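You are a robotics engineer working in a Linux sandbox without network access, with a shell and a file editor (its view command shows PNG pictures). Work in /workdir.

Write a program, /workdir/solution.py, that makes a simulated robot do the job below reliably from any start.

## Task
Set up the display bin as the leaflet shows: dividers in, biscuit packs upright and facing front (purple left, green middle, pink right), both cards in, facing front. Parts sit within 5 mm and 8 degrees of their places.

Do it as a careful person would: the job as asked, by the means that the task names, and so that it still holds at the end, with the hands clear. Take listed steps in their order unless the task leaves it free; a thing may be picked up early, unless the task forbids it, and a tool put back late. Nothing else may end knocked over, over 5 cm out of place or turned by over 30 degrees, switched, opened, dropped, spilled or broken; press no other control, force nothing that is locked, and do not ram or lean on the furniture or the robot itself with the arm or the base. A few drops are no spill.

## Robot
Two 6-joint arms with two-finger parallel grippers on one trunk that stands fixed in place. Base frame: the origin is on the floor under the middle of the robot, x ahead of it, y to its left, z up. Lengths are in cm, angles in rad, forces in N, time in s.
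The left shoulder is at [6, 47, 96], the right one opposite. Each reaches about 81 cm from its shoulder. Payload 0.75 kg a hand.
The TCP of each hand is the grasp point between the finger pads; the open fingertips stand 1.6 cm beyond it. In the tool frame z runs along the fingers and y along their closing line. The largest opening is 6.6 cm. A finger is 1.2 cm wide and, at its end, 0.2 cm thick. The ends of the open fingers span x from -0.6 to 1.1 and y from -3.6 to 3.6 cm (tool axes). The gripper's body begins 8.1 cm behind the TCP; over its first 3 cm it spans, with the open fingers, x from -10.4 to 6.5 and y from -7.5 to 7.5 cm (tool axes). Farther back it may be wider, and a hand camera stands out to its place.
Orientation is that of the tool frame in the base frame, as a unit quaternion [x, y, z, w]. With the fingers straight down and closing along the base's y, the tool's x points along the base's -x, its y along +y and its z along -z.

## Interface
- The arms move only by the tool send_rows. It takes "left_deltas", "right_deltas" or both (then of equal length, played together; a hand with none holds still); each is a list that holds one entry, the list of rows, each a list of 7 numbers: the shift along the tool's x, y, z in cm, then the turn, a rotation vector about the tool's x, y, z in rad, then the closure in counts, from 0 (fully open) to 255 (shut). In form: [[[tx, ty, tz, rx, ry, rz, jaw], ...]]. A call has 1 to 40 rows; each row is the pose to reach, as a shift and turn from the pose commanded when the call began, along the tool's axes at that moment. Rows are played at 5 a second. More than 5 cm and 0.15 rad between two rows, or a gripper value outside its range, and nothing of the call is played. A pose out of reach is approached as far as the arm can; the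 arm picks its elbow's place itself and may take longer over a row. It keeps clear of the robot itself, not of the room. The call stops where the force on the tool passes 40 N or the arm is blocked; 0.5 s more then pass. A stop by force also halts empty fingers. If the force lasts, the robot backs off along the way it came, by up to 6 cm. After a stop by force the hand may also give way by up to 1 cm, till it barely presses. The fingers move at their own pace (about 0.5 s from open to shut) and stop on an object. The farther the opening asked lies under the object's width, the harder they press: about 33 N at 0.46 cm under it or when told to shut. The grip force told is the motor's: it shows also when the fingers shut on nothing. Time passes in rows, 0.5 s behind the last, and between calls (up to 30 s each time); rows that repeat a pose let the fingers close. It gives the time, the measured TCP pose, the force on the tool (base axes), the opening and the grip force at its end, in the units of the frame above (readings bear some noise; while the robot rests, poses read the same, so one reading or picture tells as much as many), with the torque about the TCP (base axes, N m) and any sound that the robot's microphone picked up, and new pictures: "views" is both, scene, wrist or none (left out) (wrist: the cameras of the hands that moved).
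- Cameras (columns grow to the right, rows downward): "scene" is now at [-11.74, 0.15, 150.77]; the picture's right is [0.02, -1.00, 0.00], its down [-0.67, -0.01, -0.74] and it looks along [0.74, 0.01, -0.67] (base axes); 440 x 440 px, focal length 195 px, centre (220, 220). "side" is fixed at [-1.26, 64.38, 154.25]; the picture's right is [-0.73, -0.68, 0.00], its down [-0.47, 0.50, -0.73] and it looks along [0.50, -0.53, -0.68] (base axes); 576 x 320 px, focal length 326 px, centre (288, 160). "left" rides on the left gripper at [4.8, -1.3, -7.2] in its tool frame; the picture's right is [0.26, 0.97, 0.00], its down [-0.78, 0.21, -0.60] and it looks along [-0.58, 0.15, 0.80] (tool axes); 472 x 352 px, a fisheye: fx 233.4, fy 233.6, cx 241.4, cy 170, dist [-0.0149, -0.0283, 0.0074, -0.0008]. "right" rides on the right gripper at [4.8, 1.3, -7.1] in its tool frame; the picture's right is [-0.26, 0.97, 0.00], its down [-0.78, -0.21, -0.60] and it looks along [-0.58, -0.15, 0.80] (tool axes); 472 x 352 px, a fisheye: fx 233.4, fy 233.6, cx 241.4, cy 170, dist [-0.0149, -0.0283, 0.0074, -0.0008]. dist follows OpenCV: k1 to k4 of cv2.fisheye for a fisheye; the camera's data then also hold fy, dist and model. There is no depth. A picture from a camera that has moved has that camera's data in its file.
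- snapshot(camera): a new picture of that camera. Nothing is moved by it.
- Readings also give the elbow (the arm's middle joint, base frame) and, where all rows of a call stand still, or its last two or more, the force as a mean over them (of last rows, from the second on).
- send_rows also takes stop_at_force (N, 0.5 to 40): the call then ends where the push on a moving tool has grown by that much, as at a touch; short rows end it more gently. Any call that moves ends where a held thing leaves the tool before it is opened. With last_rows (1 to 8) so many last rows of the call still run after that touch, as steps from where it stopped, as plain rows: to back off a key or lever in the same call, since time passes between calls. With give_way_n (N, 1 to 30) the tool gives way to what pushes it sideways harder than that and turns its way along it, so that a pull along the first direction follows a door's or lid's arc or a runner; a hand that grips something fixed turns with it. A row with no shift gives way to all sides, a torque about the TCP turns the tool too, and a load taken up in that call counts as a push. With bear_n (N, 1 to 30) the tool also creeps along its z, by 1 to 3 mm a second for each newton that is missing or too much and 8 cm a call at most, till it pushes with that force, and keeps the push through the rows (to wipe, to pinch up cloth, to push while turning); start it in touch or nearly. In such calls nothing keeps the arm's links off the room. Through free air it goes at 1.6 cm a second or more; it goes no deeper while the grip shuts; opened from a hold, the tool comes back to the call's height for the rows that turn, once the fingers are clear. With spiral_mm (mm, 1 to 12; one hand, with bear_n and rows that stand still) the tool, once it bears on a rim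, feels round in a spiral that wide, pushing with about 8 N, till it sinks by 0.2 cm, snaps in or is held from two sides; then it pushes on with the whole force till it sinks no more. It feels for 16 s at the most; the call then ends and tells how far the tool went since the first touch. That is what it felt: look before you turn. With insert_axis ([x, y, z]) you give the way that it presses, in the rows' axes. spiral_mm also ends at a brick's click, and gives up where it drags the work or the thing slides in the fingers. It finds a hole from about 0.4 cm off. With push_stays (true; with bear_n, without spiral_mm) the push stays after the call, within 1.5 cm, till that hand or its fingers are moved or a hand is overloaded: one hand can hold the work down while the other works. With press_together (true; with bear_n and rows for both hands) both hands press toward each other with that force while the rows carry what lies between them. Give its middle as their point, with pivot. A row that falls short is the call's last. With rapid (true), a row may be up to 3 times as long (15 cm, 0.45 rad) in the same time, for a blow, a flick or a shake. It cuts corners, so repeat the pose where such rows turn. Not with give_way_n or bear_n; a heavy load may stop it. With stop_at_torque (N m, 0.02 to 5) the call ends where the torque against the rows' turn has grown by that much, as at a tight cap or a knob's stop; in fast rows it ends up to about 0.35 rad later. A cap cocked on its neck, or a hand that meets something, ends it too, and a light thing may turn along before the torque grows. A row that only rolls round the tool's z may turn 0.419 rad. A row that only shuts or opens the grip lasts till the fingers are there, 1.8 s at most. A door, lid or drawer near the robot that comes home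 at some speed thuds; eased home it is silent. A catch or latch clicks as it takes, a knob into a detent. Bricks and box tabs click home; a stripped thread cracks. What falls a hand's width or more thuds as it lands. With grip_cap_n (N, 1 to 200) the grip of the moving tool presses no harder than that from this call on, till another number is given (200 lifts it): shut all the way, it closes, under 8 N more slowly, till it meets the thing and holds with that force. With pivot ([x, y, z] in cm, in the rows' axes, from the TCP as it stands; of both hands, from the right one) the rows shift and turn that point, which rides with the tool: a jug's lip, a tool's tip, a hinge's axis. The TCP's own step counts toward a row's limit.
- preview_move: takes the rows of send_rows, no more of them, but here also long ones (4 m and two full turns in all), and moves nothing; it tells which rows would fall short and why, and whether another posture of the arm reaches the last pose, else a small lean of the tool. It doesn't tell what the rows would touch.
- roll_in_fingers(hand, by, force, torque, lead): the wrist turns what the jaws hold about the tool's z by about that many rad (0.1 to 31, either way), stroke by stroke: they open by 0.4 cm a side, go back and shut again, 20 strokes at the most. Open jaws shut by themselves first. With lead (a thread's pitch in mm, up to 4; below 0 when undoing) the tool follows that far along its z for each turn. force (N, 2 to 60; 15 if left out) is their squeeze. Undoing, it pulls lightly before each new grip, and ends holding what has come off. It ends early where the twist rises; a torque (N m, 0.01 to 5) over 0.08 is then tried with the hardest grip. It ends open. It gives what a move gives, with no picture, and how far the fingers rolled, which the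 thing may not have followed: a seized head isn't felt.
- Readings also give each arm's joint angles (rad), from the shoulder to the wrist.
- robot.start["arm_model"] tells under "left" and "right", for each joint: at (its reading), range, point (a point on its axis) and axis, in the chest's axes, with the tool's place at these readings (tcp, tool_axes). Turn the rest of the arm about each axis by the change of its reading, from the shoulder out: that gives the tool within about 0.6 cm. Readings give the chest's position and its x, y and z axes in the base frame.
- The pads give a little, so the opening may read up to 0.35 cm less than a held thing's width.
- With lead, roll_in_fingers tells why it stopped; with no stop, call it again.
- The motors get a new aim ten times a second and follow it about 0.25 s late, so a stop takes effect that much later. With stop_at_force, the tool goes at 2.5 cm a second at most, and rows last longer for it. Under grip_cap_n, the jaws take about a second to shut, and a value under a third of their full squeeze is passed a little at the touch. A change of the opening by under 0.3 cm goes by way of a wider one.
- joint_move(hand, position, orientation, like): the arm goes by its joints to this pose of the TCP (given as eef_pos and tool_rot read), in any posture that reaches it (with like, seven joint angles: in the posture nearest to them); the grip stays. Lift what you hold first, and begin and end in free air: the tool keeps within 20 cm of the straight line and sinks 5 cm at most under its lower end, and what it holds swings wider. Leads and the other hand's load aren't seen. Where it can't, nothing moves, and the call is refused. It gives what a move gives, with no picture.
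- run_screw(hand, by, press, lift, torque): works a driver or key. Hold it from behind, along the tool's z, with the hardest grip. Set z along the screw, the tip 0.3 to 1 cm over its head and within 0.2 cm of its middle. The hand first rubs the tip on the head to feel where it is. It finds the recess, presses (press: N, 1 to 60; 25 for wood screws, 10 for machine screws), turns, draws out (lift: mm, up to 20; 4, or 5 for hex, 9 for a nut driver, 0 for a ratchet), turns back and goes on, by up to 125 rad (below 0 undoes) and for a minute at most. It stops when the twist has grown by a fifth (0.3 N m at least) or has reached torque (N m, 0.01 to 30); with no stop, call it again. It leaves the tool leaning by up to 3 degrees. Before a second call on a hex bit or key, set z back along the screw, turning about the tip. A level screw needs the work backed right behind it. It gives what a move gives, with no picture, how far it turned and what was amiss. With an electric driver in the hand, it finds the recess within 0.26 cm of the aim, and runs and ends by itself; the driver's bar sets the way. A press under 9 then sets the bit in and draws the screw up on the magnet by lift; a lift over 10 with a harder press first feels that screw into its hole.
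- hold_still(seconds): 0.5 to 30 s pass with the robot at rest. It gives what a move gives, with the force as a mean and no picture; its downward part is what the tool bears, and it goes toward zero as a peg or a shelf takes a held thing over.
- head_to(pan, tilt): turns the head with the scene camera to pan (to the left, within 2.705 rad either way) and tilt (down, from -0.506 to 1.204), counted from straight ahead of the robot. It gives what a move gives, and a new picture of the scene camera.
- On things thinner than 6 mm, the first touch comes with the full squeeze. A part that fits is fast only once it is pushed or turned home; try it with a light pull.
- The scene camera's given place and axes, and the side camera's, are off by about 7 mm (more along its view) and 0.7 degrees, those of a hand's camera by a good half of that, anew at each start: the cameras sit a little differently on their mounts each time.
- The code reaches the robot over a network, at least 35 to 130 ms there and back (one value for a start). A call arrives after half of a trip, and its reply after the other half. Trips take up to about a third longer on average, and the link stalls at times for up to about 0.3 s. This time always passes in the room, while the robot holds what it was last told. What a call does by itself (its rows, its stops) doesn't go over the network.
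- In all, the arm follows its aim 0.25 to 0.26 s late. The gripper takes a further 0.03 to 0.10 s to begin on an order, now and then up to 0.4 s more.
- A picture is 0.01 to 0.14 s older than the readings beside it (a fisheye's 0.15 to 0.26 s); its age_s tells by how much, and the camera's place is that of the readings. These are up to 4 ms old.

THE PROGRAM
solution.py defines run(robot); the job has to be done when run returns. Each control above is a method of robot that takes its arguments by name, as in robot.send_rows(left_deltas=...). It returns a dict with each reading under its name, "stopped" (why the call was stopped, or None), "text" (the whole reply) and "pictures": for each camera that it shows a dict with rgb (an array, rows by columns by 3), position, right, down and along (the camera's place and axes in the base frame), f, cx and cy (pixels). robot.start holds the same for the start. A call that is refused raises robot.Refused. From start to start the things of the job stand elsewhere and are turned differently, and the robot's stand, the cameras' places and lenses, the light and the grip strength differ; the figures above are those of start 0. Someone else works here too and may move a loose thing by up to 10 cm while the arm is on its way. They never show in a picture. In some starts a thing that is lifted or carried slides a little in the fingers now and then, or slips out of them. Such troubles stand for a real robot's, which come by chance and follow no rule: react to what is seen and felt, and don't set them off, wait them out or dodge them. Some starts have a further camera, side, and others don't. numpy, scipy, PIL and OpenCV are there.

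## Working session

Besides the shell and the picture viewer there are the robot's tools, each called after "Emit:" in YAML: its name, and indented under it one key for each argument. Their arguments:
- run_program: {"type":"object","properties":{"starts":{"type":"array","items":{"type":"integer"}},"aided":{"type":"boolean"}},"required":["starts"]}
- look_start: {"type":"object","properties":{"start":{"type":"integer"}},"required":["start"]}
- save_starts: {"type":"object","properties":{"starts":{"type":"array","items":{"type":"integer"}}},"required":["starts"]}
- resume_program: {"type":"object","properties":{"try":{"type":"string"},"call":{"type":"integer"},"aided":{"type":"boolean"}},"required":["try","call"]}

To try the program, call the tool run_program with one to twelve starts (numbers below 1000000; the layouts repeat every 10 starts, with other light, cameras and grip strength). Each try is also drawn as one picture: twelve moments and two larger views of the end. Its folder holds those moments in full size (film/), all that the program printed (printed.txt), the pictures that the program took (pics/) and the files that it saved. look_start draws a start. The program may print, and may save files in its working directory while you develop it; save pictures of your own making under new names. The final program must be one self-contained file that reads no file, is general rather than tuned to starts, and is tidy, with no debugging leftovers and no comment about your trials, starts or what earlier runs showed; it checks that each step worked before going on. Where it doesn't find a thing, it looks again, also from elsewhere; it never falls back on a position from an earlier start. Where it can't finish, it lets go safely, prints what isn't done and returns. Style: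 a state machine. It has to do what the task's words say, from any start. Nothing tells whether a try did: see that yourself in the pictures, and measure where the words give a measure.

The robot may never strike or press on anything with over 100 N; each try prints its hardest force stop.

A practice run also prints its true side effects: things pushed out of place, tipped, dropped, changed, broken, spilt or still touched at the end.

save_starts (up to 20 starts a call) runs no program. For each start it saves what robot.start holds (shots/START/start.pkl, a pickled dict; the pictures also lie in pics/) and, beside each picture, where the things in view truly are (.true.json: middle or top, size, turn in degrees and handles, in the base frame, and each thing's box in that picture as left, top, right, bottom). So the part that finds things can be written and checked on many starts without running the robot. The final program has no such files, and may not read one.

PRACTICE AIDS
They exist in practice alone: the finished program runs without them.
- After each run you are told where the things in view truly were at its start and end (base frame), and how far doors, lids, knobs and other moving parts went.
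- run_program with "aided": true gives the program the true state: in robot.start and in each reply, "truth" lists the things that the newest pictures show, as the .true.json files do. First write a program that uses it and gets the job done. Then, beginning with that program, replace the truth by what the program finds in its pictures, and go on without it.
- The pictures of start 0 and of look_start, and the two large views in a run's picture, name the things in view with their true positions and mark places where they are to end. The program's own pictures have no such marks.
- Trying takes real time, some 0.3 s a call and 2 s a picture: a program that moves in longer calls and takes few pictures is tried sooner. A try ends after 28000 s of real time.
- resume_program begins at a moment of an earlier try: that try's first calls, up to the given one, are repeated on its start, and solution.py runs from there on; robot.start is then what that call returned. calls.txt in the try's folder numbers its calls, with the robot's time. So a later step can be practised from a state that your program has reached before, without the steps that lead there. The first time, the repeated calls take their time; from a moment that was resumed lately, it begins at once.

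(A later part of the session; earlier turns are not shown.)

```bash
cd /workdir; cat src/c_vision.py
```

```text
# ---------------------------------------------------------------- pictures

# Each kind of edge is a fall, from inside to outside, of one of these mixes of red, green and blue.
KINDS = {
    "dark": lambda r, g, b: -np.sqrt(np.maximum(np.maximum(r, g), b)) / 4,
    "light": lambda r, g, b: np.sqrt((r + g + b) / 3) / 4,
    "grey": lambda r, g, b: 3 * (b - r) / (r + g + b),
    "white": lambda r, g, b: np.sqrt(np.minimum(np.minimum(r, g), b)) / 7,
    "purple": lambda r, g, b: 2.5 * (b - g) / (r + g + b),
    "green": lambda r, g, b: 2.5 * (g - r) / (r + g + b),
    "pink": lambda r, g, b: 3.5 * (b - g) / (r + g + b),
    "yellow": lambda r, g, b: 4 * (g - b - 1.2 * np.maximum(0, r - g)) / cv2.blur(r + g + b, (25, 25)),
    "red": lambda r, g, b: 3 * (r - 2 * g + b) / cv2.blur(r + g + b, (25, 25)),
}


def sample(image, uv):
    """Values of an image at any array of pixel positions."""
    points = np.asarray(uv, np.float32).reshape(-1, 2)
    padded = np.resize(points, (len(points) // 250 + 1, 250, 2))
    values = cv2.remap(image, padded, None, cv2.INTER_LINEAR, borderMode=cv2.BORDER_REPLICATE)
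    return values.reshape(-1, *image.shape[2:])[:len(points)].reshape(*np.shape(uv)[:-1], *image.shape[2:])


class Edges:
    """Points on a thing's edges, with the edge's direction, the way inward and the edge's kind."""

    def __init__(self, points=(), along=(), inward=(), kinds=()):
        self.points, self.along, self.inward = (np.reshape(a, (-1, 3)).astype(float) for a in (points, along, inward))
        self.kinds = np.asarray(kinds, "U8")

    @staticmethod
    def line(a, b, count, inward, kind):
        a, b = np.asarray(a, float), np.asarray(b, float)
        points = a + (b - a) * ((np.arange(count) + 0.5) / count)[:, None]
        return Edges(points, [unit(b - a)] * count, [unit(inward)] * count, [kind] * count)

    @staticmethod
    def join(parts):
        return Edges(*(np.concatenate(field) for field in zip(*(part.fields() for part in [Edges(), *parts]))))

    def fields(self):
        return self.points, self.along, self.inward, self.kinds

    def __getitem__(self, keep):
        return Edges(*(field[keep] for field in self.fields()))

    def at(self, pose):
        R = pose[:3, :3]
        return Edges(carry(pose, self.points), self.along @ R.T, self.inward @ R.T, self.kinds)


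class Lens:
    """The fisheye of a hand's camera."""

    def __init__(self, picture):
        self.focal = np.array([picture["f"], picture["fy"]])
        self.centre = np.array([picture["cx"], picture["cy"]])
        self.bend = np.r_[picture["dist"][::-1], 1.0]
        self.frame = np.zeros(np.shape(picture["rgb"])[:2], np.uint8)
        cv2.circle(self.frame, tuple(int(c) for c in self.centre), 230, 1, -1)
        self.frame[:3] = self.frame[-3:] = self.frame[:, :3] = self.frame[:, -3:] = 0

    def project(self, points):
        """Pixels of points given in the camera's frame."""
        radius = np.hypot(points[..., 0], points[..., 1]) + 1e-9
        angle = np.minimum(np.arctan2(radius, points[..., 2]), 1.5)
        scale = angle * np.polyval(self.bend, angle * angle) / radius
        return self.centre + self.focal * points[..., :2] * scale[..., None]

    def rays(self, uv):
        xy = (uv - self.centre) / self.focal
        bent = np.linalg.norm(xy, axis=-1) + 1e-9
        angle = np.minimum(bent, 1.3)
        for _ in range(8):
            angle = np.minimum(bent / np.polyval(self.bend, angle * angle), 1.5)
        return np.concatenate([xy * (np.sin(angle) / bent)[..., None], np.cos(angle)[..., None]], -1)

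    def free(self, mount, width):
        """The part of the picture that the hand itself does not cover."""
        to_camera, covered = inv(mount), np.zeros_like(self.frame)
        for piece in finger_hulls(width):
            for face in carry(to_camera, piece)[ConvexHull(piece).simplices]:
                rim = np.linspace(face, np.roll(face, 1, 0), 6).transpose(1, 0, 2)[::-1].reshape(-1, 3)
                cv2.fillPoly(covered, [self.project(rim).round().astype(np.int32)], 1)
        rail = self.project(carry(to_camera, np.linspace([-3.2, -14, -6.3], [-3.2, 14, -6.3], 20)))
        cv2.fillPoly(covered, [np.r_[rail, rail[::-1] + [0, 400]].round().astype(np.int32)], 1)
        return (self.frame > cv2.dilate(covered, np.ones((5, 5), np.uint8))).astype(np.float32)


class View:
    """A picture of a hand's camera, with the arm's state when it was taken."""

    def __init__(self, arm, picture):
        self.arm, self.lens, self.q, self.width = arm, arm.lens, arm.q, arm.width
        self.rgb = cv2.GaussianBlur(np.asarray(picture["rgb"], np.float32), (0, 0), 0.8) + 6
        self.maps = {}
        self.refresh()

    def refresh(self):
        """Takes over the arm's newest calibration."""
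        self.pose = self.arm.true_pose(self.q) @ self.arm.mount
        self.free = self.lens.free(self.arm.mount, self.width)

    @property
    def eye(self):
        return self.pose[:3, 3]

    def map(self, kind):
        if kind not in self.maps:
            self.maps[kind] = KINDS[kind](*cv2.split(self.rgb))
        return self.maps[kind]

    def pixels(self, points):
        return self.lens.project(carry(inv(self.pose), points))

    def match(self, edges, reach, free):
        """Seeks edges (in the camera's frame) across their direction, up to reach pixels away.

        Returns the normal of the plane of sight through each edge found, a weight for it,
        and which edges lie in the free part of the picture.
        """
        uv = self.lens.project(edges.points)
        tangent = unit(self.lens.project(edges.points + 0.01 * edges.along) - uv)
        normal = tangent[:, ::-1] * [-1, 1]
        inside = ((self.lens.project(edges.points + 0.01 * edges.inward) - uv) * normal).sum(1)
        normal *= np.where(inside > 0, -1, 1)[:, None]
        steps = np.arange(-reach - 1, reach + 1.01, 0.5)
        across = uv[:, None] + steps[:, None] * normal[:, None]
        probes = across[:, :, None] + np.array([-1.5, 0, 1.5])[:, None] * tangent[:, None, None]
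        profile = np.zeros(across.shape[:2])
        for kind in set(edges.kinds):
            profile[edges.kinds == kind] = sample(self.map(kind), probes[edges.kinds == kind]).mean(2)
        fall, steps = profile[:, :-4] - profile[:, 4:], steps[2:-2]
        peak = (fall[:, 1:-1] >= fall[:, :-2]) & (fall[:, 1:-1] > fall[:, 2:]) & (sample(free, across[:, 3:-3]) > 0.99)
        merit = np.where(peak, fall[:, 1:-1] * np.exp(-(steps[1:-1] / reach) ** 2), -1)
        row, best = np.arange(len(uv)), merit.argmax(1)
        a, b, c = (fall[row, best + i] for i in range(3))
        offset = steps[best + 1] + 0.5 * np.clip(0.5 * (a - c) / np.minimum(a - 2 * b + c, -1e-9), -1, 1)
        found = uv + offset[:, None] * normal
        seen = sample(free, uv) > 0.99
        planes = unit(np.cross(self.lens.rays(found - tangent), self.lens.rays(found + tangent)))
        return planes, np.clip(b / 0.25, 0, 1) * (merit[row, best] > 0.03) * seen, seen


class Fit:
    """Fits the edges of a shape to pictures.

    shape(eye, view) gives the edges that show from the eye, in the thing's frame. The pose
    starts from, and is held by the deviations sigma (along the thing's own axes) near, the guess.
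    screens holds, for each view, the solids that may hide edges.
    """

    def __init__(self, shape, views, guess, sigma, reaches=(8, 5, 3, 2.5), screens=(), own=False):
        self.pose = guess
        prior = np.diag(1 / np.asarray(sigma) ** 2)
        for reach in reaches:
            sights = [self.sight(shape, view, reach, solids, own) for view, solids in itertools.zip_longest(views, screens)]
            points, eyes, planes, weights = (np.concatenate(field) for field in zip(*sights))
            scale = max(0.5, reach / 3.5)
            for _ in range(3):
                R, lines = self.pose[:3, :3], carry(self.pose, points) - eyes
                normals = planes * (views[0].lens.focal[0] / np.linalg.norm(lines, axis=1))[:, None]
                misses = (lines * normals).sum(1)
                J = np.c_[normals @ R, np.cross(points, normals @ R)]
                W = weights / (1 + (misses / scale) ** 2) ** 2 / (2 * scale) ** 2
                self.information, self.slope = J.T @ (J * W[:, None]), J.T @ (W * misses)
                pull = prior @ to_six(inv(guess) @ self.pose)
                step = -np.linalg.solve(self.information + prior, self.slope + pull)
                self.slope = self.slope + self.information @ step
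                self.pose = self.pose @ from_six(step)
        self.count = len(points)
        self.hits = float((np.minimum(2 * weights, 1) * (np.abs(misses) < max(1.2, 0.4 * reaches[-1]))).sum())
        self.score = self.hits / max(self.count, 1)
        self.sigma = np.sqrt(np.diag(np.linalg.inv(self.information + prior)))

    def sight(self, shape, view, reach, screens, own):
        camera = view.arm.mount if own else view.pose
        edges = shape(carry(inv(self.pose), camera[:3, 3]), view)
        if screens is not None:
            edges = edges[~screens.hide(carry(self.pose, edges.points), camera[:3, 3])]
        free = view.lens.frame.astype(np.float32) if own else view.free
        planes, weights, seen = view.match(edges.at(inv(camera) @ self.pose), reach, free)
        return edges.points[seen], np.tile(camera[:3, 3], (seen.sum(), 1)), planes[seen] @ camera[:3, :3].T, weights[seen]


def sharpness(edges, eye, sigma):
    """How well these edges, seen from the eye (both in the thing's frame), pin down a pose that is known to sigma."""
    lines = edges.points - eye
    normals = unit(np.cross(lines, edges.along)) * (100 / np.linalg.norm(lines, axis=1))[:, None]
    J = np.c_[normals, np.cross(edges.points, normals)] * sigma
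    return np.linalg.slogdet(np.eye(6) + J.T @ J)[1] / 2


def seek(shape, views, guess, moves, width, screens=None):
    """The three best of many moves of a guess, judged by the contrast this far to both sides of the shape's edges."""
    scores = np.zeros(len(moves))
    for view in views:
        edges = shape(carry(inv(guess), view.eye), view)
        if screens is not None:
            edges = edges[~screens.hide(carry(guess, edges.points), view.eye)]
        to_camera = (inv(view.pose) @ guess @ moves).astype(np.float32)
        for kind in set(edges.kinds):
            some = edges[edges.kinds == kind]
            sides = np.array([some.points + width * some.inward, some.points - width * some.inward], np.float32)
            uv = view.lens.project(sides[:, None] @ to_camera[:, :3, :3].transpose(0, 2, 1) + to_camera[:, None, :3, 3])
            inside, outside = sample(view.map(kind), uv)
            scores += (np.clip(inside - outside, -0.1, 0.4) * sample(view.free, uv).min(0)).sum(1)
    return guess @ moves[np.argsort(-scores)[:3]]


def slides(cm, step, degrees):
    """Shifts along x and y, and turns about z, that cover a range."""
    count, turns = round(cm / step), round(degrees / (6 * step))
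    shifts = np.tile(np.eye(4), ((2 * count + 1) ** 2, 1, 1))
    shifts[:, :2, 3] = grid(*[np.arange(-count, count + 1) * step] * 2)
    return np.concatenate([shifts @ turn("z", 6 * step * i) for i in range(-turns, turns + 1)])


def plan_view(view, height, low, high, scale):
    """The picture laid onto a level plane; rows run along x and columns along y.

    Returns the colours, where they are known, and the place of every pixel.
    """
    x, y = np.meshgrid(*(np.arange(a, b, 1 / scale) for a, b in zip(low, high)), indexing="ij")
    points = np.stack([x, y, np.full_like(x, height)], -1)
    uv = view.pixels(points).astype(np.float32)
    steep = unit(view.eye - points)[..., 2] > 0.4
    known = (cv2.remap(view.free, uv, None, cv2.INTER_LINEAR) > 0.99) & steep
    return cv2.remap(view.rgb, uv, None, cv2.INTER_LINEAR), known, points
```

```bash
cd /workdir; cat src/d_shapes.py src/e_world.py
```

```text
# ---------------------------------------------------------------- shapes

FLAVOURS = {"purple": (0.43, 0.27, 0.68), "green": (0.33, 0.62, 0.27), "pink": (0.93, 0.43, 0.63)}
PACK = np.array([3.8, 2.9, 1.05])
BISCUITS = ((-0.25, -1.28, 0.97), (1.38, -0.88, 1.11))
# Half sizes of the flat parts, and the kind of edge that they make.
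PLATES = {"ticket": ([4.25, 2.5, 0.15], "white"), "divider": ([8.9, 3.1, 0.15], "yellow"),
          "header": ([8.0, 3.75, 0.15], "red")}
BEVEL = np.array([0.07, 0.06, 0.03])
# The bin and the rack have x toward their back, y to the left and z up from the table.
UPRIGHT = frame(np.array([[0, 0, -1], [-1, 0, 0], [0, 1, 0]]))
RACK = np.array([6.1, 6.0, 2.0])
STOCK = ("ticket", "divider", "divider", "header")
PITCH, RIB, EAVE, RIDGE, RIB_END, SLOT, WALL = 3.2, 0.43, 2.655, 3.48, 12.71, 4.265, 6.7
FLOOR, SEAT = np.array([9.42, 13.18, 0.2]), 0.4


def finger_edges(width):
    parts = []
    for side in (1, -1):
        at = lambda x, out, z: [x, side * (width / 2 + out + 0.02), z]
        parts += [Edges.line(at(-0.24, 0, 1.35), at(-2.536, 0.636, -5), 16, [1, 0, 0], "dark"),
                  Edges.line(at(0.61, 0, 1.62), at(0.01, 0, 1.63), 5, [0, 0, -1], "dark"),
                  Edges.line(at(0.76, 0.256, 1.62), at(1.62, 1.94, -2.5), 14, [-1, -0.3 * side, 0], "dark")]
    return Edges.join(parts)


def pillow(x, y):
    """Half the thickness of a pack."""
    return (PACK[2] * np.clip(1 - np.abs(x / 3.6) ** 2.2, 0, 1) ** 1.25
            * np.clip(1 - np.abs(y / 2.9) ** 8.6, 0, 1) ** 5.8)


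def pack_print():
    """The edges of the print on a pack's face, with the face's normal at each."""
    parts = [Edges.line([2.82 * s, -2, 0], [2.82 * s, 2, 0], 8, [-s, 0, 0], "white") for s in (1, -1)]
    parts.append(Edges.line([-2.3, 1.55, 0], [0, 1.55, 0], 4, [0, -1, 0], "white"))
    for (x, y, radius), (first, last) in zip(BISCUITS, ((85, 310), (-105, 140))):
        angles = np.radians(np.linspace(first, last, 10))
        out = np.c_[np.cos(angles), np.sin(angles), 0 * angles]
        parts.append(Edges([x, y, 0] + radius * out, np.cross([0, 0, 1], out), out, ["white"] * 10))
    edges = Edges.join(parts)
    x, y, _ = edges.points.T
    edges.points[:, 2] = pillow(x, y)
    normals = unit(np.c_[pillow(x - 0.1, y) - pillow(x + 0.1, y), pillow(x, y - 0.1) - pillow(x, y + 0.1), 0 * x + 0.2])
    for direction in (edges.along, edges.inward):
        direction[:, 2] = -(direction[:, :2] * normals[:, :2]).sum(1) / normals[:, 2]
    return edges, normals


PRINT, PRINT_NORMALS = pack_print()


def print_shape(eye, view=None):
    return PRINT[(unit(eye - PRINT.points) * PRINT_NORMALS).sum(1) > 0.4]


def pack_shape(flavour):
    def shape(eye, view=None):
        parts = [print_shape(eye)]
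        for s in (1, -1):
            if abs(eye[2]) > 0.65 * (3.75 - s * eye[0]):
                parts.append(Edges.line([3.75 * s, -2.6, 0], [3.75 * s, 2.6, 0], 8, [-s, 0, 0], flavour))
            if abs(eye[2]) > 0.9 * (2.87 - s * eye[1]):
                for end in (1, -1):
                    parts.append(Edges.line([3.0 * end, 2.87 * s, 0], [3.6 * end, 2.87 * s, 0], 2, [0, -s, 0], flavour))
        return Edges.join(parts)
    return shape


def outline(low, high, eye, kind, spacing=0.8):
    """The edges of a box that stand against what is behind it."""
    low, high, parts = np.asarray(low, float), np.asarray(high, float), []
    for axis in range(3):
        j, k = (axis + 1) % 3, (axis + 2) % 3
        for sj, sk in itertools.product((1, -1), repeat=2):
            a = low.copy()
            a[j], a[k] = (high if sj > 0 else low)[j], (high if sk > 0 else low)[k]
            b = a.copy()
            b[axis] = high[axis]
            count = int((high[axis] - low[axis]) / spacing)
            if count and (sj * (eye[j] - a[j]) > 0) != (sk * (eye[k] - a[k]) > 0):
                parts.append(Edges.line(a, b, count, -sj * np.eye(3)[j] - sk * np.eye(3)[k], kind))
    return Edges.join(parts)


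def plate_shape(kind):
    half, edge = np.subtract(PLATES[kind][0], BEVEL), PLATES[kind][1]
    return lambda eye, view=None: outline(np.negative(half), half, eye, edge, 0.5)


def ticket_shape(eye, view=None):
    """The yellow price box and the red band on the ticket's face, or its outline where the face does not show."""
    if unit(eye)[2] < 0.3:
        return plate_shape("ticket")(eye)
    parts = []
    for left, bottom, right, top, kind in ((0.74, -2.03, 3.83, 0.32, "yellow"), (-3.97, 1.44, 3.97, 2.27, "red")):
        corners = np.array([[left, bottom, 0.15], [right, bottom, 0.15], [right, top, 0.15], [left, top, 0.15]])
        for a, b in zip(corners, np.roll(corners, -1, 0)):
            parts.append(Edges.line(a, b, int(np.linalg.norm(b - a) / 0.4), np.cross([0, 0, 1], b - a), kind))
    return Edges.join(parts)


def rack_shape(eye, view=None):
    return outline(-RACK * [1, 1, 0], RACK, eye, "dark", 0.4)


def groove(index):
    """The pose, in the rack's frame, of the plate that stands in this groove."""
    return shift(3.0 * index - 4.5, 0, 0.5) @ UPRIGHT @ shift(y=PLATES[STOCK[index]][0][1])


def group_shape(members):
    """The shape of several things, given as (kind, pose), that may hide each other."""
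    solids = [(RIBS if kind == "bin" else Solids.box(*BOXES[kind])).at(pose) for kind, pose in members]
    others = [sum(solids[:i] + solids[i + 1:], Solids()) for i in range(len(members))]

    def shape(eye, view=None):
        parts = [SHAPES[kind](carry(inv(pose), eye)).at(pose) for kind, pose in members]
        return Edges.join([edges[~screens.hide(edges.points, eye)] for edges, screens in zip(parts, others)])
    return shape


def bin_model():
    """All edges of the bin's ribs and floor, the side of its rib that each is on, and its role."""
    parts, sides, roles = [], [], []

    def add(role, side, *line):
        parts.append(Edges.line(*line))
        sides.extend([side] * line[2])
        roles.extend([role] * line[2])

    for x, s in itertools.product((np.arange(6) - 2.5) * PITCH, (1, -1)):
        face, down = x + s * RIB, np.array([s * RIB, 0, EAVE - RIDGE])
        for a, b in ((0.4 - RIB_END, -SLOT - 0.7), (0.7 - SLOT, SLOT - 0.7), (SLOT + 0.7, RIB_END - 0.4)):
            add("ridge", s, [x, a, RIDGE], [x, b, RIDGE], 4, down, "light")
            add("roof", s, [face, a, EAVE], [face, b, EAVE], 4, -down, "light")
        for y, t in itertools.product((SLOT, -SLOT), (1, -1)):
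            add("roof", s, [face, y + 0.19 * t, EAVE], [x, y + 0.4 * t, RIDGE], 2, [0, t, 0], "light")
            add("face", s, [face, y + 0.15 * t, 1.0], [face, y + 0.15 * t, 2.5], 2, [0, t, 0], "light")
        for t in (1, -1):
            add("roof", s, [face, t * RIB_END, EAVE], [x, t * RIB_END, RIDGE], 2, [0, -t, 0], "grey")
            add("face", s, [face, t * RIB_END, 0.6], [face, t * RIB_END, EAVE], 3, [0, -t, 0], "grey")
    x, y, z = FLOOR
    for s in (1, -1):
        add("floor", 0, [0.5 - x, s * y, z], [x - 0.5, s * y, z], 14, [0, -s, 0], "grey")
        for t in (1, -1):
            add("floor", 0, [s * x, t * (y - 0.5), z], [s * x, t * 5.5, z], 6, [-s, 0, 0], "grey")
    return Edges.join(parts), np.array(sides), np.array(roles)


BIN_EDGES, BIN_SIDES, BIN_ROLES = bin_model()
RIBS = sum((Solids.box([x - RIB, -RIB_END, 0], [x + RIB, RIB_END, RIDGE],
                       [([s * (RIDGE - EAVE), 0, RIB], [x, 0, RIDGE]) for s in (1, -1)])
            for x in (np.arange(6) - 2.5) * PITCH), Solids())


def bin_shape(eye, view=None):
    points = BIN_EDGES.points
    sight = unit(eye - points)
    roof = lambda s: (sight[:, 0] * s * (RIDGE - EAVE) + sight[:, 2] * RIB) / np.hypot(RIDGE - EAVE, RIB)
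    shows = np.select([BIN_ROLES == "ridge", BIN_ROLES == "roof", BIN_ROLES == "face"],
                      [(roof(BIN_SIDES) > 0.25) & (roof(-BIN_SIDES) < 0), roof(BIN_SIDES) > 0.25,
                       sight[:, 0] * BIN_SIDES > 0.2], True)
    behind = points - sight * ((points[:, 2] - FLOOR[2]) / sight[:, 2])[:, None]
    against_table = (np.abs(behind[:, 1]) > FLOOR[1] + 0.15) & (sight[:, 1] * points[:, 1] < 0)
    shows &= (BIN_EDGES.kinds != "grey") | (BIN_ROLES == "floor") | against_table
    edges = BIN_EDGES[shows]
    return edges[~RIBS.hide(edges.points, eye)]


SHAPES = {"bin": bin_shape, "rack": rack_shape, **{kind: pack_shape(kind) for kind in FLAVOURS},
          "ticket": ticket_shape, "divider": plate_shape("divider"), "header": plate_shape("header")}
BOXES = {"bin": ([-10.6, -13.3, 0], [10.8, 13.3, 7.5]), "rack": (-RACK * [1, 1, 0], RACK),
         **{kind: (-PACK, PACK) for kind in FLAVOURS},
         **{kind: (np.negative(half), half) for kind, (half, _) in PLATES.items()}}


class Place:
    """A place in the bin: what goes there, its pose in the bin's frame, and the gates on the way down.

    A gate is a height over the seat at which the part is lined up before it enters something narrow.
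    """

    def __init__(self, kind, name, x, y, foot, rims, degrees=0):
        self.kind, self.name, self.gates = kind, name, [rim + 0.6 - foot for rim in rims]
        self.seat = flat(x, y, foot + BOXES[kind][1][1], degrees) @ UPRIGHT


# In the leaflet's order; each column is filled from the back.
PLACES = [Place("divider", "left divider", 0, SLOT, SEAT, (WALL, RIDGE), -90),
          Place("divider", "right divider", 0, -SLOT, SEAT, (WALL, RIDGE), -90),
          *(Place(flavour, f"{flavour} pack {row + 1}", (row - 2) * PITCH, (1 - column) * 2 * SLOT, SEAT, (WALL,))
            for column, flavour in enumerate(FLAVOURS) for row in range(4, -1, -1)),
          Place("ticket", "price ticket", -9.85, 0, 0.6, (3.4,)),
          Place("header", "header card", 10.18, 0, 5.0, (7.3,))]


# ---------------------------------------------------------------- finding things on the table

TABLE_LOW, TABLE_HIGH = np.array([16.0, -62.0]), np.array([92.0, 62.0])


def pack_paper(x, y):
    """How white a pack's face is, from 0 to 1."""
    white = ((np.abs(x) < 2.82) & (np.abs(y) < 2.75)).astype(np.float32)
    white[(np.abs(x + 1.16) < 1.29) & (np.abs(y - 1.91) < 0.36)] = 0.25
    white[(np.abs(x + 0.5) < 1.85) & (np.abs(y - 0.86) < 0.41)] = 0.7
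    for cx, cy, radius in BISCUITS:
        white[np.hypot(x - cx, y - cy) < radius] = 0.15
    return white


def peaks(score, radius, least):
    """Indices of the local maxima above a least value, best first."""
    top = (score >= cv2.dilate(score, np.ones((2 * radius + 1,) * 2, np.uint8))) & (score > least)
    return sorted(map(tuple, np.argwhere(top)), key=lambda index: -score[index])


def flavour_at(view, pose):
    """The flavour whose colour the end bands of a pack at this pose have, or None."""
    bands = grid([-3.2, 3.2], np.linspace(-2.3, 2.3, 8), [0.1])
    paper = np.array([[-2.1, -0.9, 0], [-2.0, -1.6, 0], [-1.6, -2.0, 0], [1.0, 1.6, 0], [2.2, 0.9, 0], [0.7, 1.9, 0]])
    paper[:, 2] = pillow(paper[:, 0], paper[:, 1])
    white = np.median(sample(view.rgb, view.pixels(carry(pose, paper))), 0)
    colours = sample(view.rgb, view.pixels(carry(pose, bands))) / white
    chroma = colours - colours.mean(1, keepdims=True)
    for name, colour in FLAVOURS.items():
        tint = unit(np.subtract(colour, np.mean(colour)))
        if np.mean((unit(chroma) @ tint > 0.92) & (chroma @ tint > 0.1)) > 0.35:
            return name
    return None


def spot_packs(view, height, low=TABLE_LOW, high=TABLE_HIGH):
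    """Rough poses of what looks like a pack lying face up with its middle at this height."""
    rgb, known, points = plan_view(view, height + 0.7, low, high, 3)
    image = np.sqrt(rgb.min(2))
    x, y = np.meshgrid(*[np.arange(-13, 14) / 3] * 2, indexing="ij")
    angles, scores = np.arange(0, 360, 15), []
    for c, s in zip(np.cos(np.radians(angles)), np.sin(np.radians(angles))):
        along, up = c * x + s * y, c * y - s * x
        window = ((np.abs(along) < 3.6) & (np.abs(up) < 2.7)).astype(np.float32)
        window /= window.sum()
        pattern = cv2.GaussianBlur(pack_paper(along, up), (0, 0), 0.9)
        pattern -= (pattern * window).sum()
        level = cv2.filter2D(image, -1, window)
        contrast = np.sqrt(np.maximum(cv2.filter2D(image * image, -1, window) - level * level, 0) + 0.3)
        score = cv2.filter2D(image, -1, pattern * window / np.sqrt((pattern ** 2 * window).sum())) / contrast
        scores.append(score * (cv2.filter2D(known.astype(np.float32), -1, window) > 0.9))
    return [flat(*points[index][:2], height, angles[np.argmax([score[index] for score in scores])])
            for index in peaks(np.max(scores, 0), 10, 0.55)]


def spot_bin(view, table):
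    """Rough poses of grey patches as large as the bin."""
    rgb, known, points = plan_view(view, table + 2, TABLE_LOW, TABLE_HIGH, 1)
    grey = np.where(known, np.where(np.abs(KINDS["grey"](*cv2.split(rgb + 1))) < 0.3, 1, -1), 0).astype(np.float32)
    x, y = np.meshgrid(*[np.arange(-20, 21.0)] * 2, indexing="ij")
    angles, scores = np.arange(-42, 43, 6), []
    for c, s in zip(np.cos(np.radians(angles)), np.sin(np.radians(angles))):
        outside = np.maximum(np.abs(c * x + s * y) - FLOOR[0], np.abs(c * y - s * x) - FLOOR[1])
        pattern = np.select([outside < 0, outside < 3.5], [1.0, -1.3])
        scores.append(cv2.filter2D(grey, -1, (pattern / np.abs(pattern).sum()).astype(np.float32)))
    return [flat(*points[index][:2], table, angles[np.argmax([s[index] for s in scores])])
            for index in peaks(np.max(scores, 0), 6, 0.45)]


def spot_rack(view, table):
    """Rough places of yellow patches as large as the dividers."""
    rgb, known, points = plan_view(view, table + 5.5, TABLE_LOW, TABLE_HIGH, 2)
    yellow = ((KINDS["yellow"](*cv2.split(rgb / (rgb.sum(2, keepdims=True) + 1) + 1e-4)) > 0.6) & known).astype(np.uint8)
    count, labels, stats, _ = cv2.connectedComponentsWithStats(cv2.morphologyEx(yellow, cv2.MORPH_OPEN, np.ones((3, 3))))
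    spots = []
    for label in np.argsort(-stats[1:, cv2.CC_STAT_AREA])[:2] + 1:
        patch = points[labels == label]
        if len(patch) > 120:
            x, y = np.linalg.eigh(np.cov(patch[:, :2].T))[1][:, 0]
            spots.append(flat(*patch.mean(0)[:2], table, np.degrees(np.arctan(y / x))))
    return spots


# ---------------------------------------------------------------- what is known


class Thing:
    """Something of the job. While a hand holds it, grasp is its pose in the tool frame."""

    def __init__(self, kind, pose):
        self.kind, self.pose, self.grasp = kind, pose, None
        self.rest = 1.03 if kind in FLAVOURS else 0.0
        self.credit = 0

    @property
    def shape(self):
        return SHAPES[self.kind]

    @property
    def skin(self):
        return skin(*BOXES[self.kind], 2.0)

    @property
    def width(self):
        """The thing's size along the closing line of the hand that holds it."""
        return 2 * BOXES[self.kind][1][np.abs(self.grasp[1, :3]).argmax()]

    @property
    def solids(self):
        return Solids.box(*BOXES[self.kind]).at(self.pose)


class Calibration:
    """A Kalman filter over both arms' errors, the table's height and the things that lie still on it."""

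    def __init__(self, arms, table):
        self.arms, self.marks = arms, []
        self.fixed = len(arms) * len(ERROR_SIZES) + 1
        self.mean = np.r_[np.zeros(self.fixed - 1), table]
        self.cov = np.eye(self.fixed)

    @property
    def table(self):
        return self.mean[self.fixed - 1]

    def terms(self, arm):
        first = self.arms.index(arm) * len(ERROR_SIZES)
        return slice(first, first + len(ERROR_SIZES))

    def place(self, thing):
        first = self.fixed + 3 * self.marks.index(thing)
        return slice(first, first + 3)

    def grow(self, mean, sigma):
        self.mean = np.r_[self.mean, mean]
        self.cov = np.pad(self.cov, (0, len(mean))) + np.diag(np.r_[np.zeros(len(self.cov)), sigma] ** 2)

    def shrink(self, part):
        self.mean = np.delete(self.mean, part)
        self.cov = np.delete(np.delete(self.cov, part, 0), part, 1)

    def release(self, *things):
        """Forgets that things lie still (all of them if none is named)."""
        for thing in things or list(self.marks):
            if thing in self.marks:
                self.shrink(self.place(thing))
                self.marks.remove(thing)

    def effects(self, view):
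        """The shift and turn of the view's camera for each error of its arm."""
        arm = view.arm
        poses = [arm.true_pose(view.q, arm.error + step) @ arm.mount
                 for step in np.r_[[0 * arm.error], 0.01 * np.eye(len(arm.error))]]
        return np.array([np.r_[(P - poses[0])[:3, 3], rotvec(P[:3, :3] @ poses[0][:3, :3].T)] for P in poses[1:]]).T / 0.01

    def doubt(self, view):
        """How far off the camera's height over the table and its tilt may be, in cm and in degrees."""
        J = np.zeros((6, len(self.mean)))
        J[:, self.terms(view.arm)], J[2, self.fixed - 1] = self.effects(view), -1
        sigma = np.sqrt(np.diag(J @ self.cov @ J.T))
        return sigma[2] + 0.1, np.degrees(sigma[3:5].max()) + 0.2

    def fuse(self, view, sightings):
        """Takes in (thing, fit) pairs of one view. Returns the things that do rest flat on the table."""
        arm, effects, to_camera = view.arm, self.effects(view), inv(view.pose)
        for thing, fit in sightings:
            if thing not in self.marks:
                self.marks.append(thing)
                self.grow([*fit.pose[:2, 3], heading(fit.pose)], [20, 20, 60])
        self.grow(np.zeros(6), spread(0.05, 0.1))

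        def camera(mean):
            pose = arm.true_pose(view.q, mean[self.terms(arm)]) @ arm.mount
            return frame(rot(mean[-3:]) @ pose[:3, :3], pose[:3, 3] + mean[-6:-3])

        def resting(thing, mean):
            x, y, degrees = mean[self.place(thing)]
            return flat(x, y, mean[self.fixed - 1] + thing.rest, degrees)

        def update(thing, seen, noise):
            mean = self.mean
            for _ in range(3):
                eye, pose = camera(mean), resting(thing, mean)
                lever = np.eye(6)
                lever[:3, 3:] = np.cross(np.eye(3), pose[:3, 3] - eye[:3, 3]).T
                J = np.zeros((6, len(mean)))
                J[:, self.terms(arm)], J[:, -6:], J[2, self.fixed - 1] = lever @ effects, lever, -1
                J[[0, 1, 5], self.place(thing)] = -np.diag([1, 1, np.radians(1)])
                J = np.kron(np.eye(2), pose[:3, :3].T) @ J
                miss = to_six(inv(pose) @ eye @ seen) - J @ (mean - self.mean)
                weight = np.linalg.inv(J @ self.cov @ J.T + noise)
                gain = self.cov @ J.T @ weight
                mean = self.mean - gain @ miss
            if miss @ weight @ miss > 25:
                return False
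            self.mean, self.cov = mean, self.cov - gain @ J @ self.cov
            self.cov = (self.cov + self.cov.T) / 2
            return True

        agreed = []
        for thing, fit in sorted(sightings, key=lambda pair: -pair[1].hits):
            noise = np.linalg.inv(fit.information + np.diag(spread(5.0, 20.0) ** -2))
            seen = to_camera @ fit.pose @ from_six(-noise @ fit.slope)
            noise = noise + np.diag(spread(0.04, 0.2 if thing.kind == "bin" else 0.8) ** 2)
            if not update(thing, seen, noise):
                part = self.place(thing)
                self.cov[part, part] += np.diag([20.0, 20.0, 60.0]) ** 2
                if not update(thing, seen, noise):
                    thing.pose = fit.pose
                    continue
            agreed.append(thing)
        view.pose = camera(self.mean)
        self.shrink(slice(-6, None))
        for thing, _ in sightings:
            if thing not in agreed:
                self.release(thing)
        for thing in self.marks:
            thing.pose = resting(thing, self.mean)
        for each in self.arms:
            each.error = self.mean[self.terms(each)]
        return agreed


def calibrate_mount(arm, views):
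    """Finds where the camera truly sits on the hand from the fingers in its pictures."""
    to_camera = inv(arm.mount)
    fit = Fit(lambda eye, view: finger_edges(view.width).at(to_camera), views, arm.mount, spread(0.4, 0.4),
              (30, 25, 20, 14, 10, 6, 4, 3, 3), own=True)
    if fit.score > 0.5:
        arm.mount = arm.mount @ inv(fit.pose) @ arm.mount
    return fit.score > 0.5
```

```bash
cd /workdir; cat src/f_room.py
```

```text
# ---------------------------------------------------------------- the room

TABLE = 74.0
# The robot's own platform, and the space behind the bin in which the leaflet stands.
FURNITURE = Solids.box([-60, -80, 0], [17.5, 80, 83.5]) + Solids.box([67, -19, 0], [100, 25, 100])
# Joint angles of the left arm; the right arm takes their mirror image.
HOME = (-0.1, -0.25, 2.0, 0.0, 1.25, 0.0)
SURVEY = ((-0.02, 0.45, 1.33, -0.02, 0.66, -2.36), (-0.1, 0.61, 1.02, -0.35, 1.16, -1.65),
          (-0.23, 0.1, 1.94, -0.69, 0.73, -1.63), (-0.67, 0.58, 1.12, -0.54, 1.6, -0.6),
          (-0.36, 0.12, 1.77, -0.02, 1.72, 0.7), (-0.6, 0.33, 1.65, 0.47, 1.6, 1.39),
          (-0.25, 0.68, 0.94, 0.65, 1.33, 2.21), (-0.51, 0.22, 1.73, 0.6, 0.75, 2.25))
# The line of sight, in the tool frame, that runs through the free part of a hand's picture.
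SIGHT = unit([-0.25, 0, 1])


def posture(arm, joints):
    return np.multiply(joints, [arm.sign, 1, 1, arm.sign, 1, arm.sign])


def effort(q, start):
    return float(np.linalg.norm((q - start) * [2, 2, 1.5, 0.7, 0.7, 0.5]))


def solids_of(things, without=()):
    return sum((thing.solids for thing in things if thing and thing not in without), Solids())


class Room:
    """Where everything is, and how the arms get about and look at it."""

    def __init__(self, robot):
        self.robot = robot
        self.arms = self.left, self.right = [Arm(robot, side) for side in ("left", "right")]
        self.calibration = Calibration(self.arms, TABLE)
        self.bin = self.rack = None
        self.packs, self.stock, self.placed = [], {}, {}

    @property
    def table(self):
        return self.calibration.table

    @property
    def holder(self):
        return next((arm for arm in self.arms if arm.held), None)

    def missing(self, kind):
        """How many parts of a kind are not accounted for."""
        known = [*self.packs, *self.stock.values(), *self.placed.values(), self.left.held, self.right.held]
        return max(0, sum(place.kind == kind for place in PLACES) - sum(thing.kind == kind for thing in known if thing))

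    def other(self, arm):
        return self.right if arm is self.left else self.left

    def nearer(self, pose):
        return self.left if pose[1, 3] > 0 else self.right

    def clutter(self, without=()):
        """The furniture and everything that stands on the table."""
        return FURNITURE + solids_of([self.bin, self.rack, *self.packs, *self.stock.values(), *self.placed.values()], without)

    def obstacles(self, arm):
        other = self.other(arm)
        return self.clutter() + Solids.box([0, -150, 0], [200, 150, self.table]) + other.body() + solids_of([other.held])

    def screens(self, arm, without=()):
        """What may stand between the arm's camera and what it looks at."""
        things = [self.rack, *self.stock.values(), *self.placed.values(), self.left.held, self.right.held]
        return self.other(arm).body() + solids_of(things, without)

    # ------------------------------------------------------------ getting about

    def route(self, arm, q):
        """A list of joint angles that leads to q well clear of everything, or None."""
        obstacles, home = self.obstacles(arm), posture(arm, HOME)
        ends = [(arm.skin(end), obstacles.clearance(arm.skin(end))) for end in (arm.goal, q)]

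        def clear(point, margin):
            points = arm.skin(point)
            near = min(room + 0.15 * max(0, np.linalg.norm(points - end, axis=1).max() - 5) for end, room in ends)
            return obstacles.clearance(points) > min(near - 0.3, margin)

        def lifted(end, by):
            return [end - [0, by, 0, 0, 0, 0]] if by else []

        ways = sorted(itertools.product((0, 1), (0, 0.15, 0.4), (0, 0.15, 0.4)), key=sum)
        for margin, (by_home, first, last) in itertools.product((2.2, 0.8), ways):
            stops = [arm.goal, *lifted(arm.goal, first), *[home] * by_home, *lifted(q, last), q]
            path = [point for a, b in zip(stops, stops[1:]) for point in arm.joint_path(b, a)]
            if all(clear(point, margin) for point in path):
                return path
        return None

    def travel(self, arm, q):
        if q is None:
            raise Trouble(f"the {arm.side} hand cannot reach its goal")
        if arm.lost:
            arm.sync()
        other = self.other(arm)
        path = self.route(arm, q) if other.body().clearance(arm.skin(q)) > 1.0 else None
        if path is None and not other.held:
            self.park(other)
            path = self.route(arm, q)
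        if path is None:
            raise Trouble(f"the {arm.side} hand has no free way")
        if not arm.follow(path):
            raise Trouble(f"the {arm.side} hand was stopped on its way")

    def go(self, arm, pose):
        self.travel(arm, arm.joints_for(pose, 0.04))

    def park(self, arm):
        home = posture(arm, HOME)
        if arm.lost:
            arm.sync()
        if effort(arm.goal, home) > 0.01:
            arm.follow(self.route(arm, home) or arm.joint_path(home))

    def viewpoints(self, arm, target, toward, distance, subjects):
        """Joint angles from which the camera looks at a target from about the given side, best first.

        Where subjects are given, as (thing, sigma), the viewpoints are ranked by how well they measure them.
        """
        eye, found = arm.mount[:3, 3], []
        sight = unit(SIGHT - [0, eye[1] / distance, 0])
        base = np.stack([unit(np.cross([0, 1, 0], sight)), unit(np.cross(sight, np.cross([0, 1, 0], sight))), sight])
        toward = unit(toward)
        across = unit(np.cross([0.01, 0, 1], toward))
        free = cv2.erode(arm.lens.free(arm.mount, WIDEST), np.ones((15, 15)))
        screens = [self.screens(arm, [thing]) for thing, _ in subjects]
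        for a, b in grid(*[np.arange(-3, 4) * 0.22] * 2):
            back = unit(toward + a * across + b * np.cross(toward, across))
            down, spot, open_edges = unit(back * back[2] - [0.01, 0, 1]), target + distance * back, []
            for (thing, sigma), solids in zip(subjects, screens):
                edges = thing.shape(carry(inv(thing.pose), spot))
                open_edges.append((thing.pose, sigma, edges[~solids.hide(carry(thing.pose, edges.points), spot)]))
            for roll in np.radians(np.arange(-180, 180, 20)):
                R = rot(back * roll) @ np.stack([down, np.cross(-back, down), -back], 1) @ base
                tool = frame(R, spot - R @ eye)
                if arm.reserve(tool) > 1.0:
                    cost = (1 if subjects else 4) * np.hypot(a, b) + 0.15 * effort(arm.solve(tool), arm.goal)
                    for pose, sigma, edges in open_edges:
                        uv = arm.lens.project(carry(inv(tool @ arm.mount) @ pose, edges.points))
                        cost -= sharpness(edges[sample(free, uv) > 0.99], carry(inv(pose), spot), sigma)
                    found.append((cost, tool))
        obstacles, hand = self.obstacles(arm), self.other(arm).body()
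        for _, tool in sorted(found, key=lambda pair: pair[0]):
            q = arm.joints_for(tool)
            if (q is not None and obstacles.clearance(arm.skin(q)) > 2.0
                    and (subjects or not hand.hide(target[None], carry(tool, eye))[0])):
                yield q

    def look(self, arm):
        reply = self.robot.hold_still(seconds=0.5)
        for each in self.arms:
            each.note(reply)
        return View(arm, self.robot.snapshot(camera=arm.side)["pictures"][arm.side])

    def aim_at(self, arm, target, toward, distance, subjects=()):
        """Moves the camera to see a target from about the given side."""
        arm.opening = WIDEST
        for q in itertools.islice(self.viewpoints(arm, np.asarray(target), toward, distance, subjects), 8):
            if self.route(arm, q):
                return self.travel(arm, q)
        raise Trouble(f"the {arm.side} camera finds no place to look from")

    def look_at(self, arm, target, toward, distance, subjects=()):
        self.aim_at(arm, target, toward, distance, subjects)
        return self.look(arm)

    # ------------------------------------------------------------ reading pictures

    def observe(self, view):
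        """Updates what lies on the table, and the calibration, from one picture. Returns what was seen."""
        view.refresh()
        sightings = self.sight_packs(view)
        seen = self.calibration.fuse(view, sightings) if sightings else []
        for pack in list(self.packs):
            if pack in seen:
                pack.credit = min(pack.credit + 1, 2)
            elif self.should_show(view, pack) or pack.credit == 0:
                pack.credit -= 1
                if pack.credit <= 0:
                    self.forget(pack)
        fit = self.sight_bin(view)
        if fit:
            self.bin = self.bin or Thing("bin", fit.pose)
            seen += self.calibration.fuse(view, [(self.bin, fit)])
        self.follow_bin()
        return seen

    def forget(self, pack):
        self.calibration.release(pack)
        if pack in self.packs:
            self.packs.remove(pack)

    def should_show(self, view, thing):
        corners = carry(thing.pose, grid([-4.5, 0, 4.5], [-3.5, 0, 3.5], [0.5]))
        line = view.eye - thing.pose[:3, 3]
        screens = self.screens(view.arm) + solids_of([self.bin])
        return (np.linalg.norm(line) < 40 and unit(line)[2] > 0.6 and sample(view.free, view.pixels(corners)).min() > 0.99
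                and not screens.hide(corners, view.eye).any())

    def sight_packs(self, view):
        cm, degrees = self.calibration.doubt(view)
        taken, held = solids_of([self.bin, self.rack]), solids_of([self.left.held, self.right.held])
        sightings = []
        for guess in [pack.pose for pack in self.packs] + spot_packs(view, self.table + 1.03):
            line = view.eye - guess[:3, 3]
            if (unit(line)[2] < 0.45 or taken.clearance(guess[None, :3, 3]) < 1.5
                    or (taken + held).hide(guess[None, :3, 3], view.eye)[0]
                    or any(apart(guess, fit.pose)[0] < 4 for _, fit in sightings)):
                continue
            off = cm + np.linalg.norm(line) * np.radians(degrees) * 0.7
            sigma = spread([1 + off, 1 + off, off], [degrees + 1, degrees + 1, 8])
            fit = Fit(print_shape, [view], guess, sigma, (np.clip(150 / np.linalg.norm(line), 4, 9), 4, 3))
            flavour = fit.score > 0.65 and fit.count > 15 and flavour_at(view, fit.pose)
            if not flavour:
                continue
            fit = Fit(SHAPES[flavour], [view], fit.pose, sigma, (3, 2.5))
            if fit.score < 0.72 or fit.count < 35:
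                continue
            near = [pack for pack in self.packs if pack.kind == flavour and apart(pack.pose, fit.pose)[0] < 5]
            if not near:
                near = [Thing(flavour, fit.pose)]
                self.packs += near
            if all(near[0] is not thing for thing, _ in sightings):
                sightings.append((near[0], fit))
        return sightings

    def sight_bin(self, view):
        """Fits the bin's own edges. An empty bin that has been moved is sought; others have to be where they are thought."""
        guesses = [self.bin.pose] if self.bin else spot_bin(view, self.table)[:1]
        if not guesses or np.linalg.norm(guesses[0][:3, 3] - view.eye) > 40:
            return None
        cm, degrees = self.calibration.doubt(view)
        sigma = spread([1.0, 1.0, cm + 0.2], [degrees + 0.2, degrees + 0.2, 4])
        known = self.placed or self.bin in self.calibration.marks
        starts = [(0, 0, 0)] if known else grid([-3.2, -1.6, 0, 1.6, 3.2], [-1.2, 0, 1.2], [-3, 3])
        screens, reaches = [self.screens(view.arm)], (6, 4, 3, 2.5) if self.placed else (10, 7, 5, 3, 2.5)
        fit = max((Fit(bin_shape, [view], guesses[0] @ flat(x, y, 0, angle), sigma, reaches, screens)
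                   for x, y, angle in starts), key=lambda fit: fit.hits)
        least = 40 if self.placed else 60 if known else 110
        return fit if fit.score > 0.6 and fit.hits > least else None

    def sight_display(self, view, cm):
        """Fits the bin together with what stands in it, up to so many cm from where it is thought. Returns its pose or None."""
        members = [(place.kind, place.seat) for place in self.placed]
        screens = self.screens(view.arm, self.placed.values())
        starts = [self.bin.pose]
        if cm and members:
            starts += list(seek(group_shape(members), [view], self.bin.pose, slides(cm, 0.8, 3 * cm), 0.4, screens))
        shape, sigma = group_shape([("bin", np.eye(4)), *members]), spread([1.5, 1.5, 0.15], [0.4, 0.4, 6])
        fit = max((Fit(shape, [view], start, sigma, (9, 6, 5, 4), [screens]) for start in starts), key=lambda fit: fit.hits)
        print("  display %.2f/%d" % (fit.score, fit.count), (to_six(inv(self.bin.pose) @ fit.pose) * [10, 10, 10, 57, 57, 57]).round(1))
        return flat(*fit.pose[:2, 3], self.table, heading(fit.pose)) if fit.score > 0.5 and fit.hits > 40 else None

    def move_bin(self, pose):
        self.calibration.release(self.bin)
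        self.bin.pose = pose
        self.follow_bin()

    def follow_bin(self):
        for place, thing in self.placed.items():
            thing.pose = self.bin.pose @ place.seat

    def sight_rack(self, views, cm):
        """Fits the rack, and then each plate that is still in it, to pictures. Returns whether it showed."""
        left = list(self.stock if self.rack else range(len(STOCK)))
        shape = group_shape([("rack", np.eye(4))] + [(STOCK[index], groove(index)) for index in left])
        guesses = [self.rack.pose] if self.rack else [guess for view in views for guess in spot_rack(view, self.table)]
        sigma = spread([2, 2, 0.2], [0.7, 0.7, 10])
        fits = [Fit(shape, views, start, sigma, (10, 7, 5, 4, 4))
                for guess in guesses[:2] for start in seek(shape, views, guess, slides(cm, 1.0, 24), 0.8)]
        fit = max(fits, key=lambda fit: fit.hits, default=None)
        if fit is None or fit.score < 0.37 or fit.hits < 30:
            return False
        self.rack = self.rack or Thing("rack", fit.pose)
        self.rack.pose = flat(*fit.pose[:2, 3], self.table, heading(fit.pose))
        self.stock = {index: Thing(STOCK[index], self.rack.pose @ groove(index)) for index in left}
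        for plate in self.stock.values():
            fit = self.refit(plate, views, spread([0.7, 0.07, 0.15], [3, 1, 0.5]), (10, 7, 4, 3))
            plate.pose = fit.pose if fit.score > 0.4 else plate.pose
        return True

    def refit(self, thing, views, sigma, reaches):
        ribs = RIBS.at(self.bin.pose) if self.bin else Solids()
        return Fit(thing.shape, views, thing.pose, sigma, reaches, [self.screens(view.arm, [thing]) + ribs for view in views])
```

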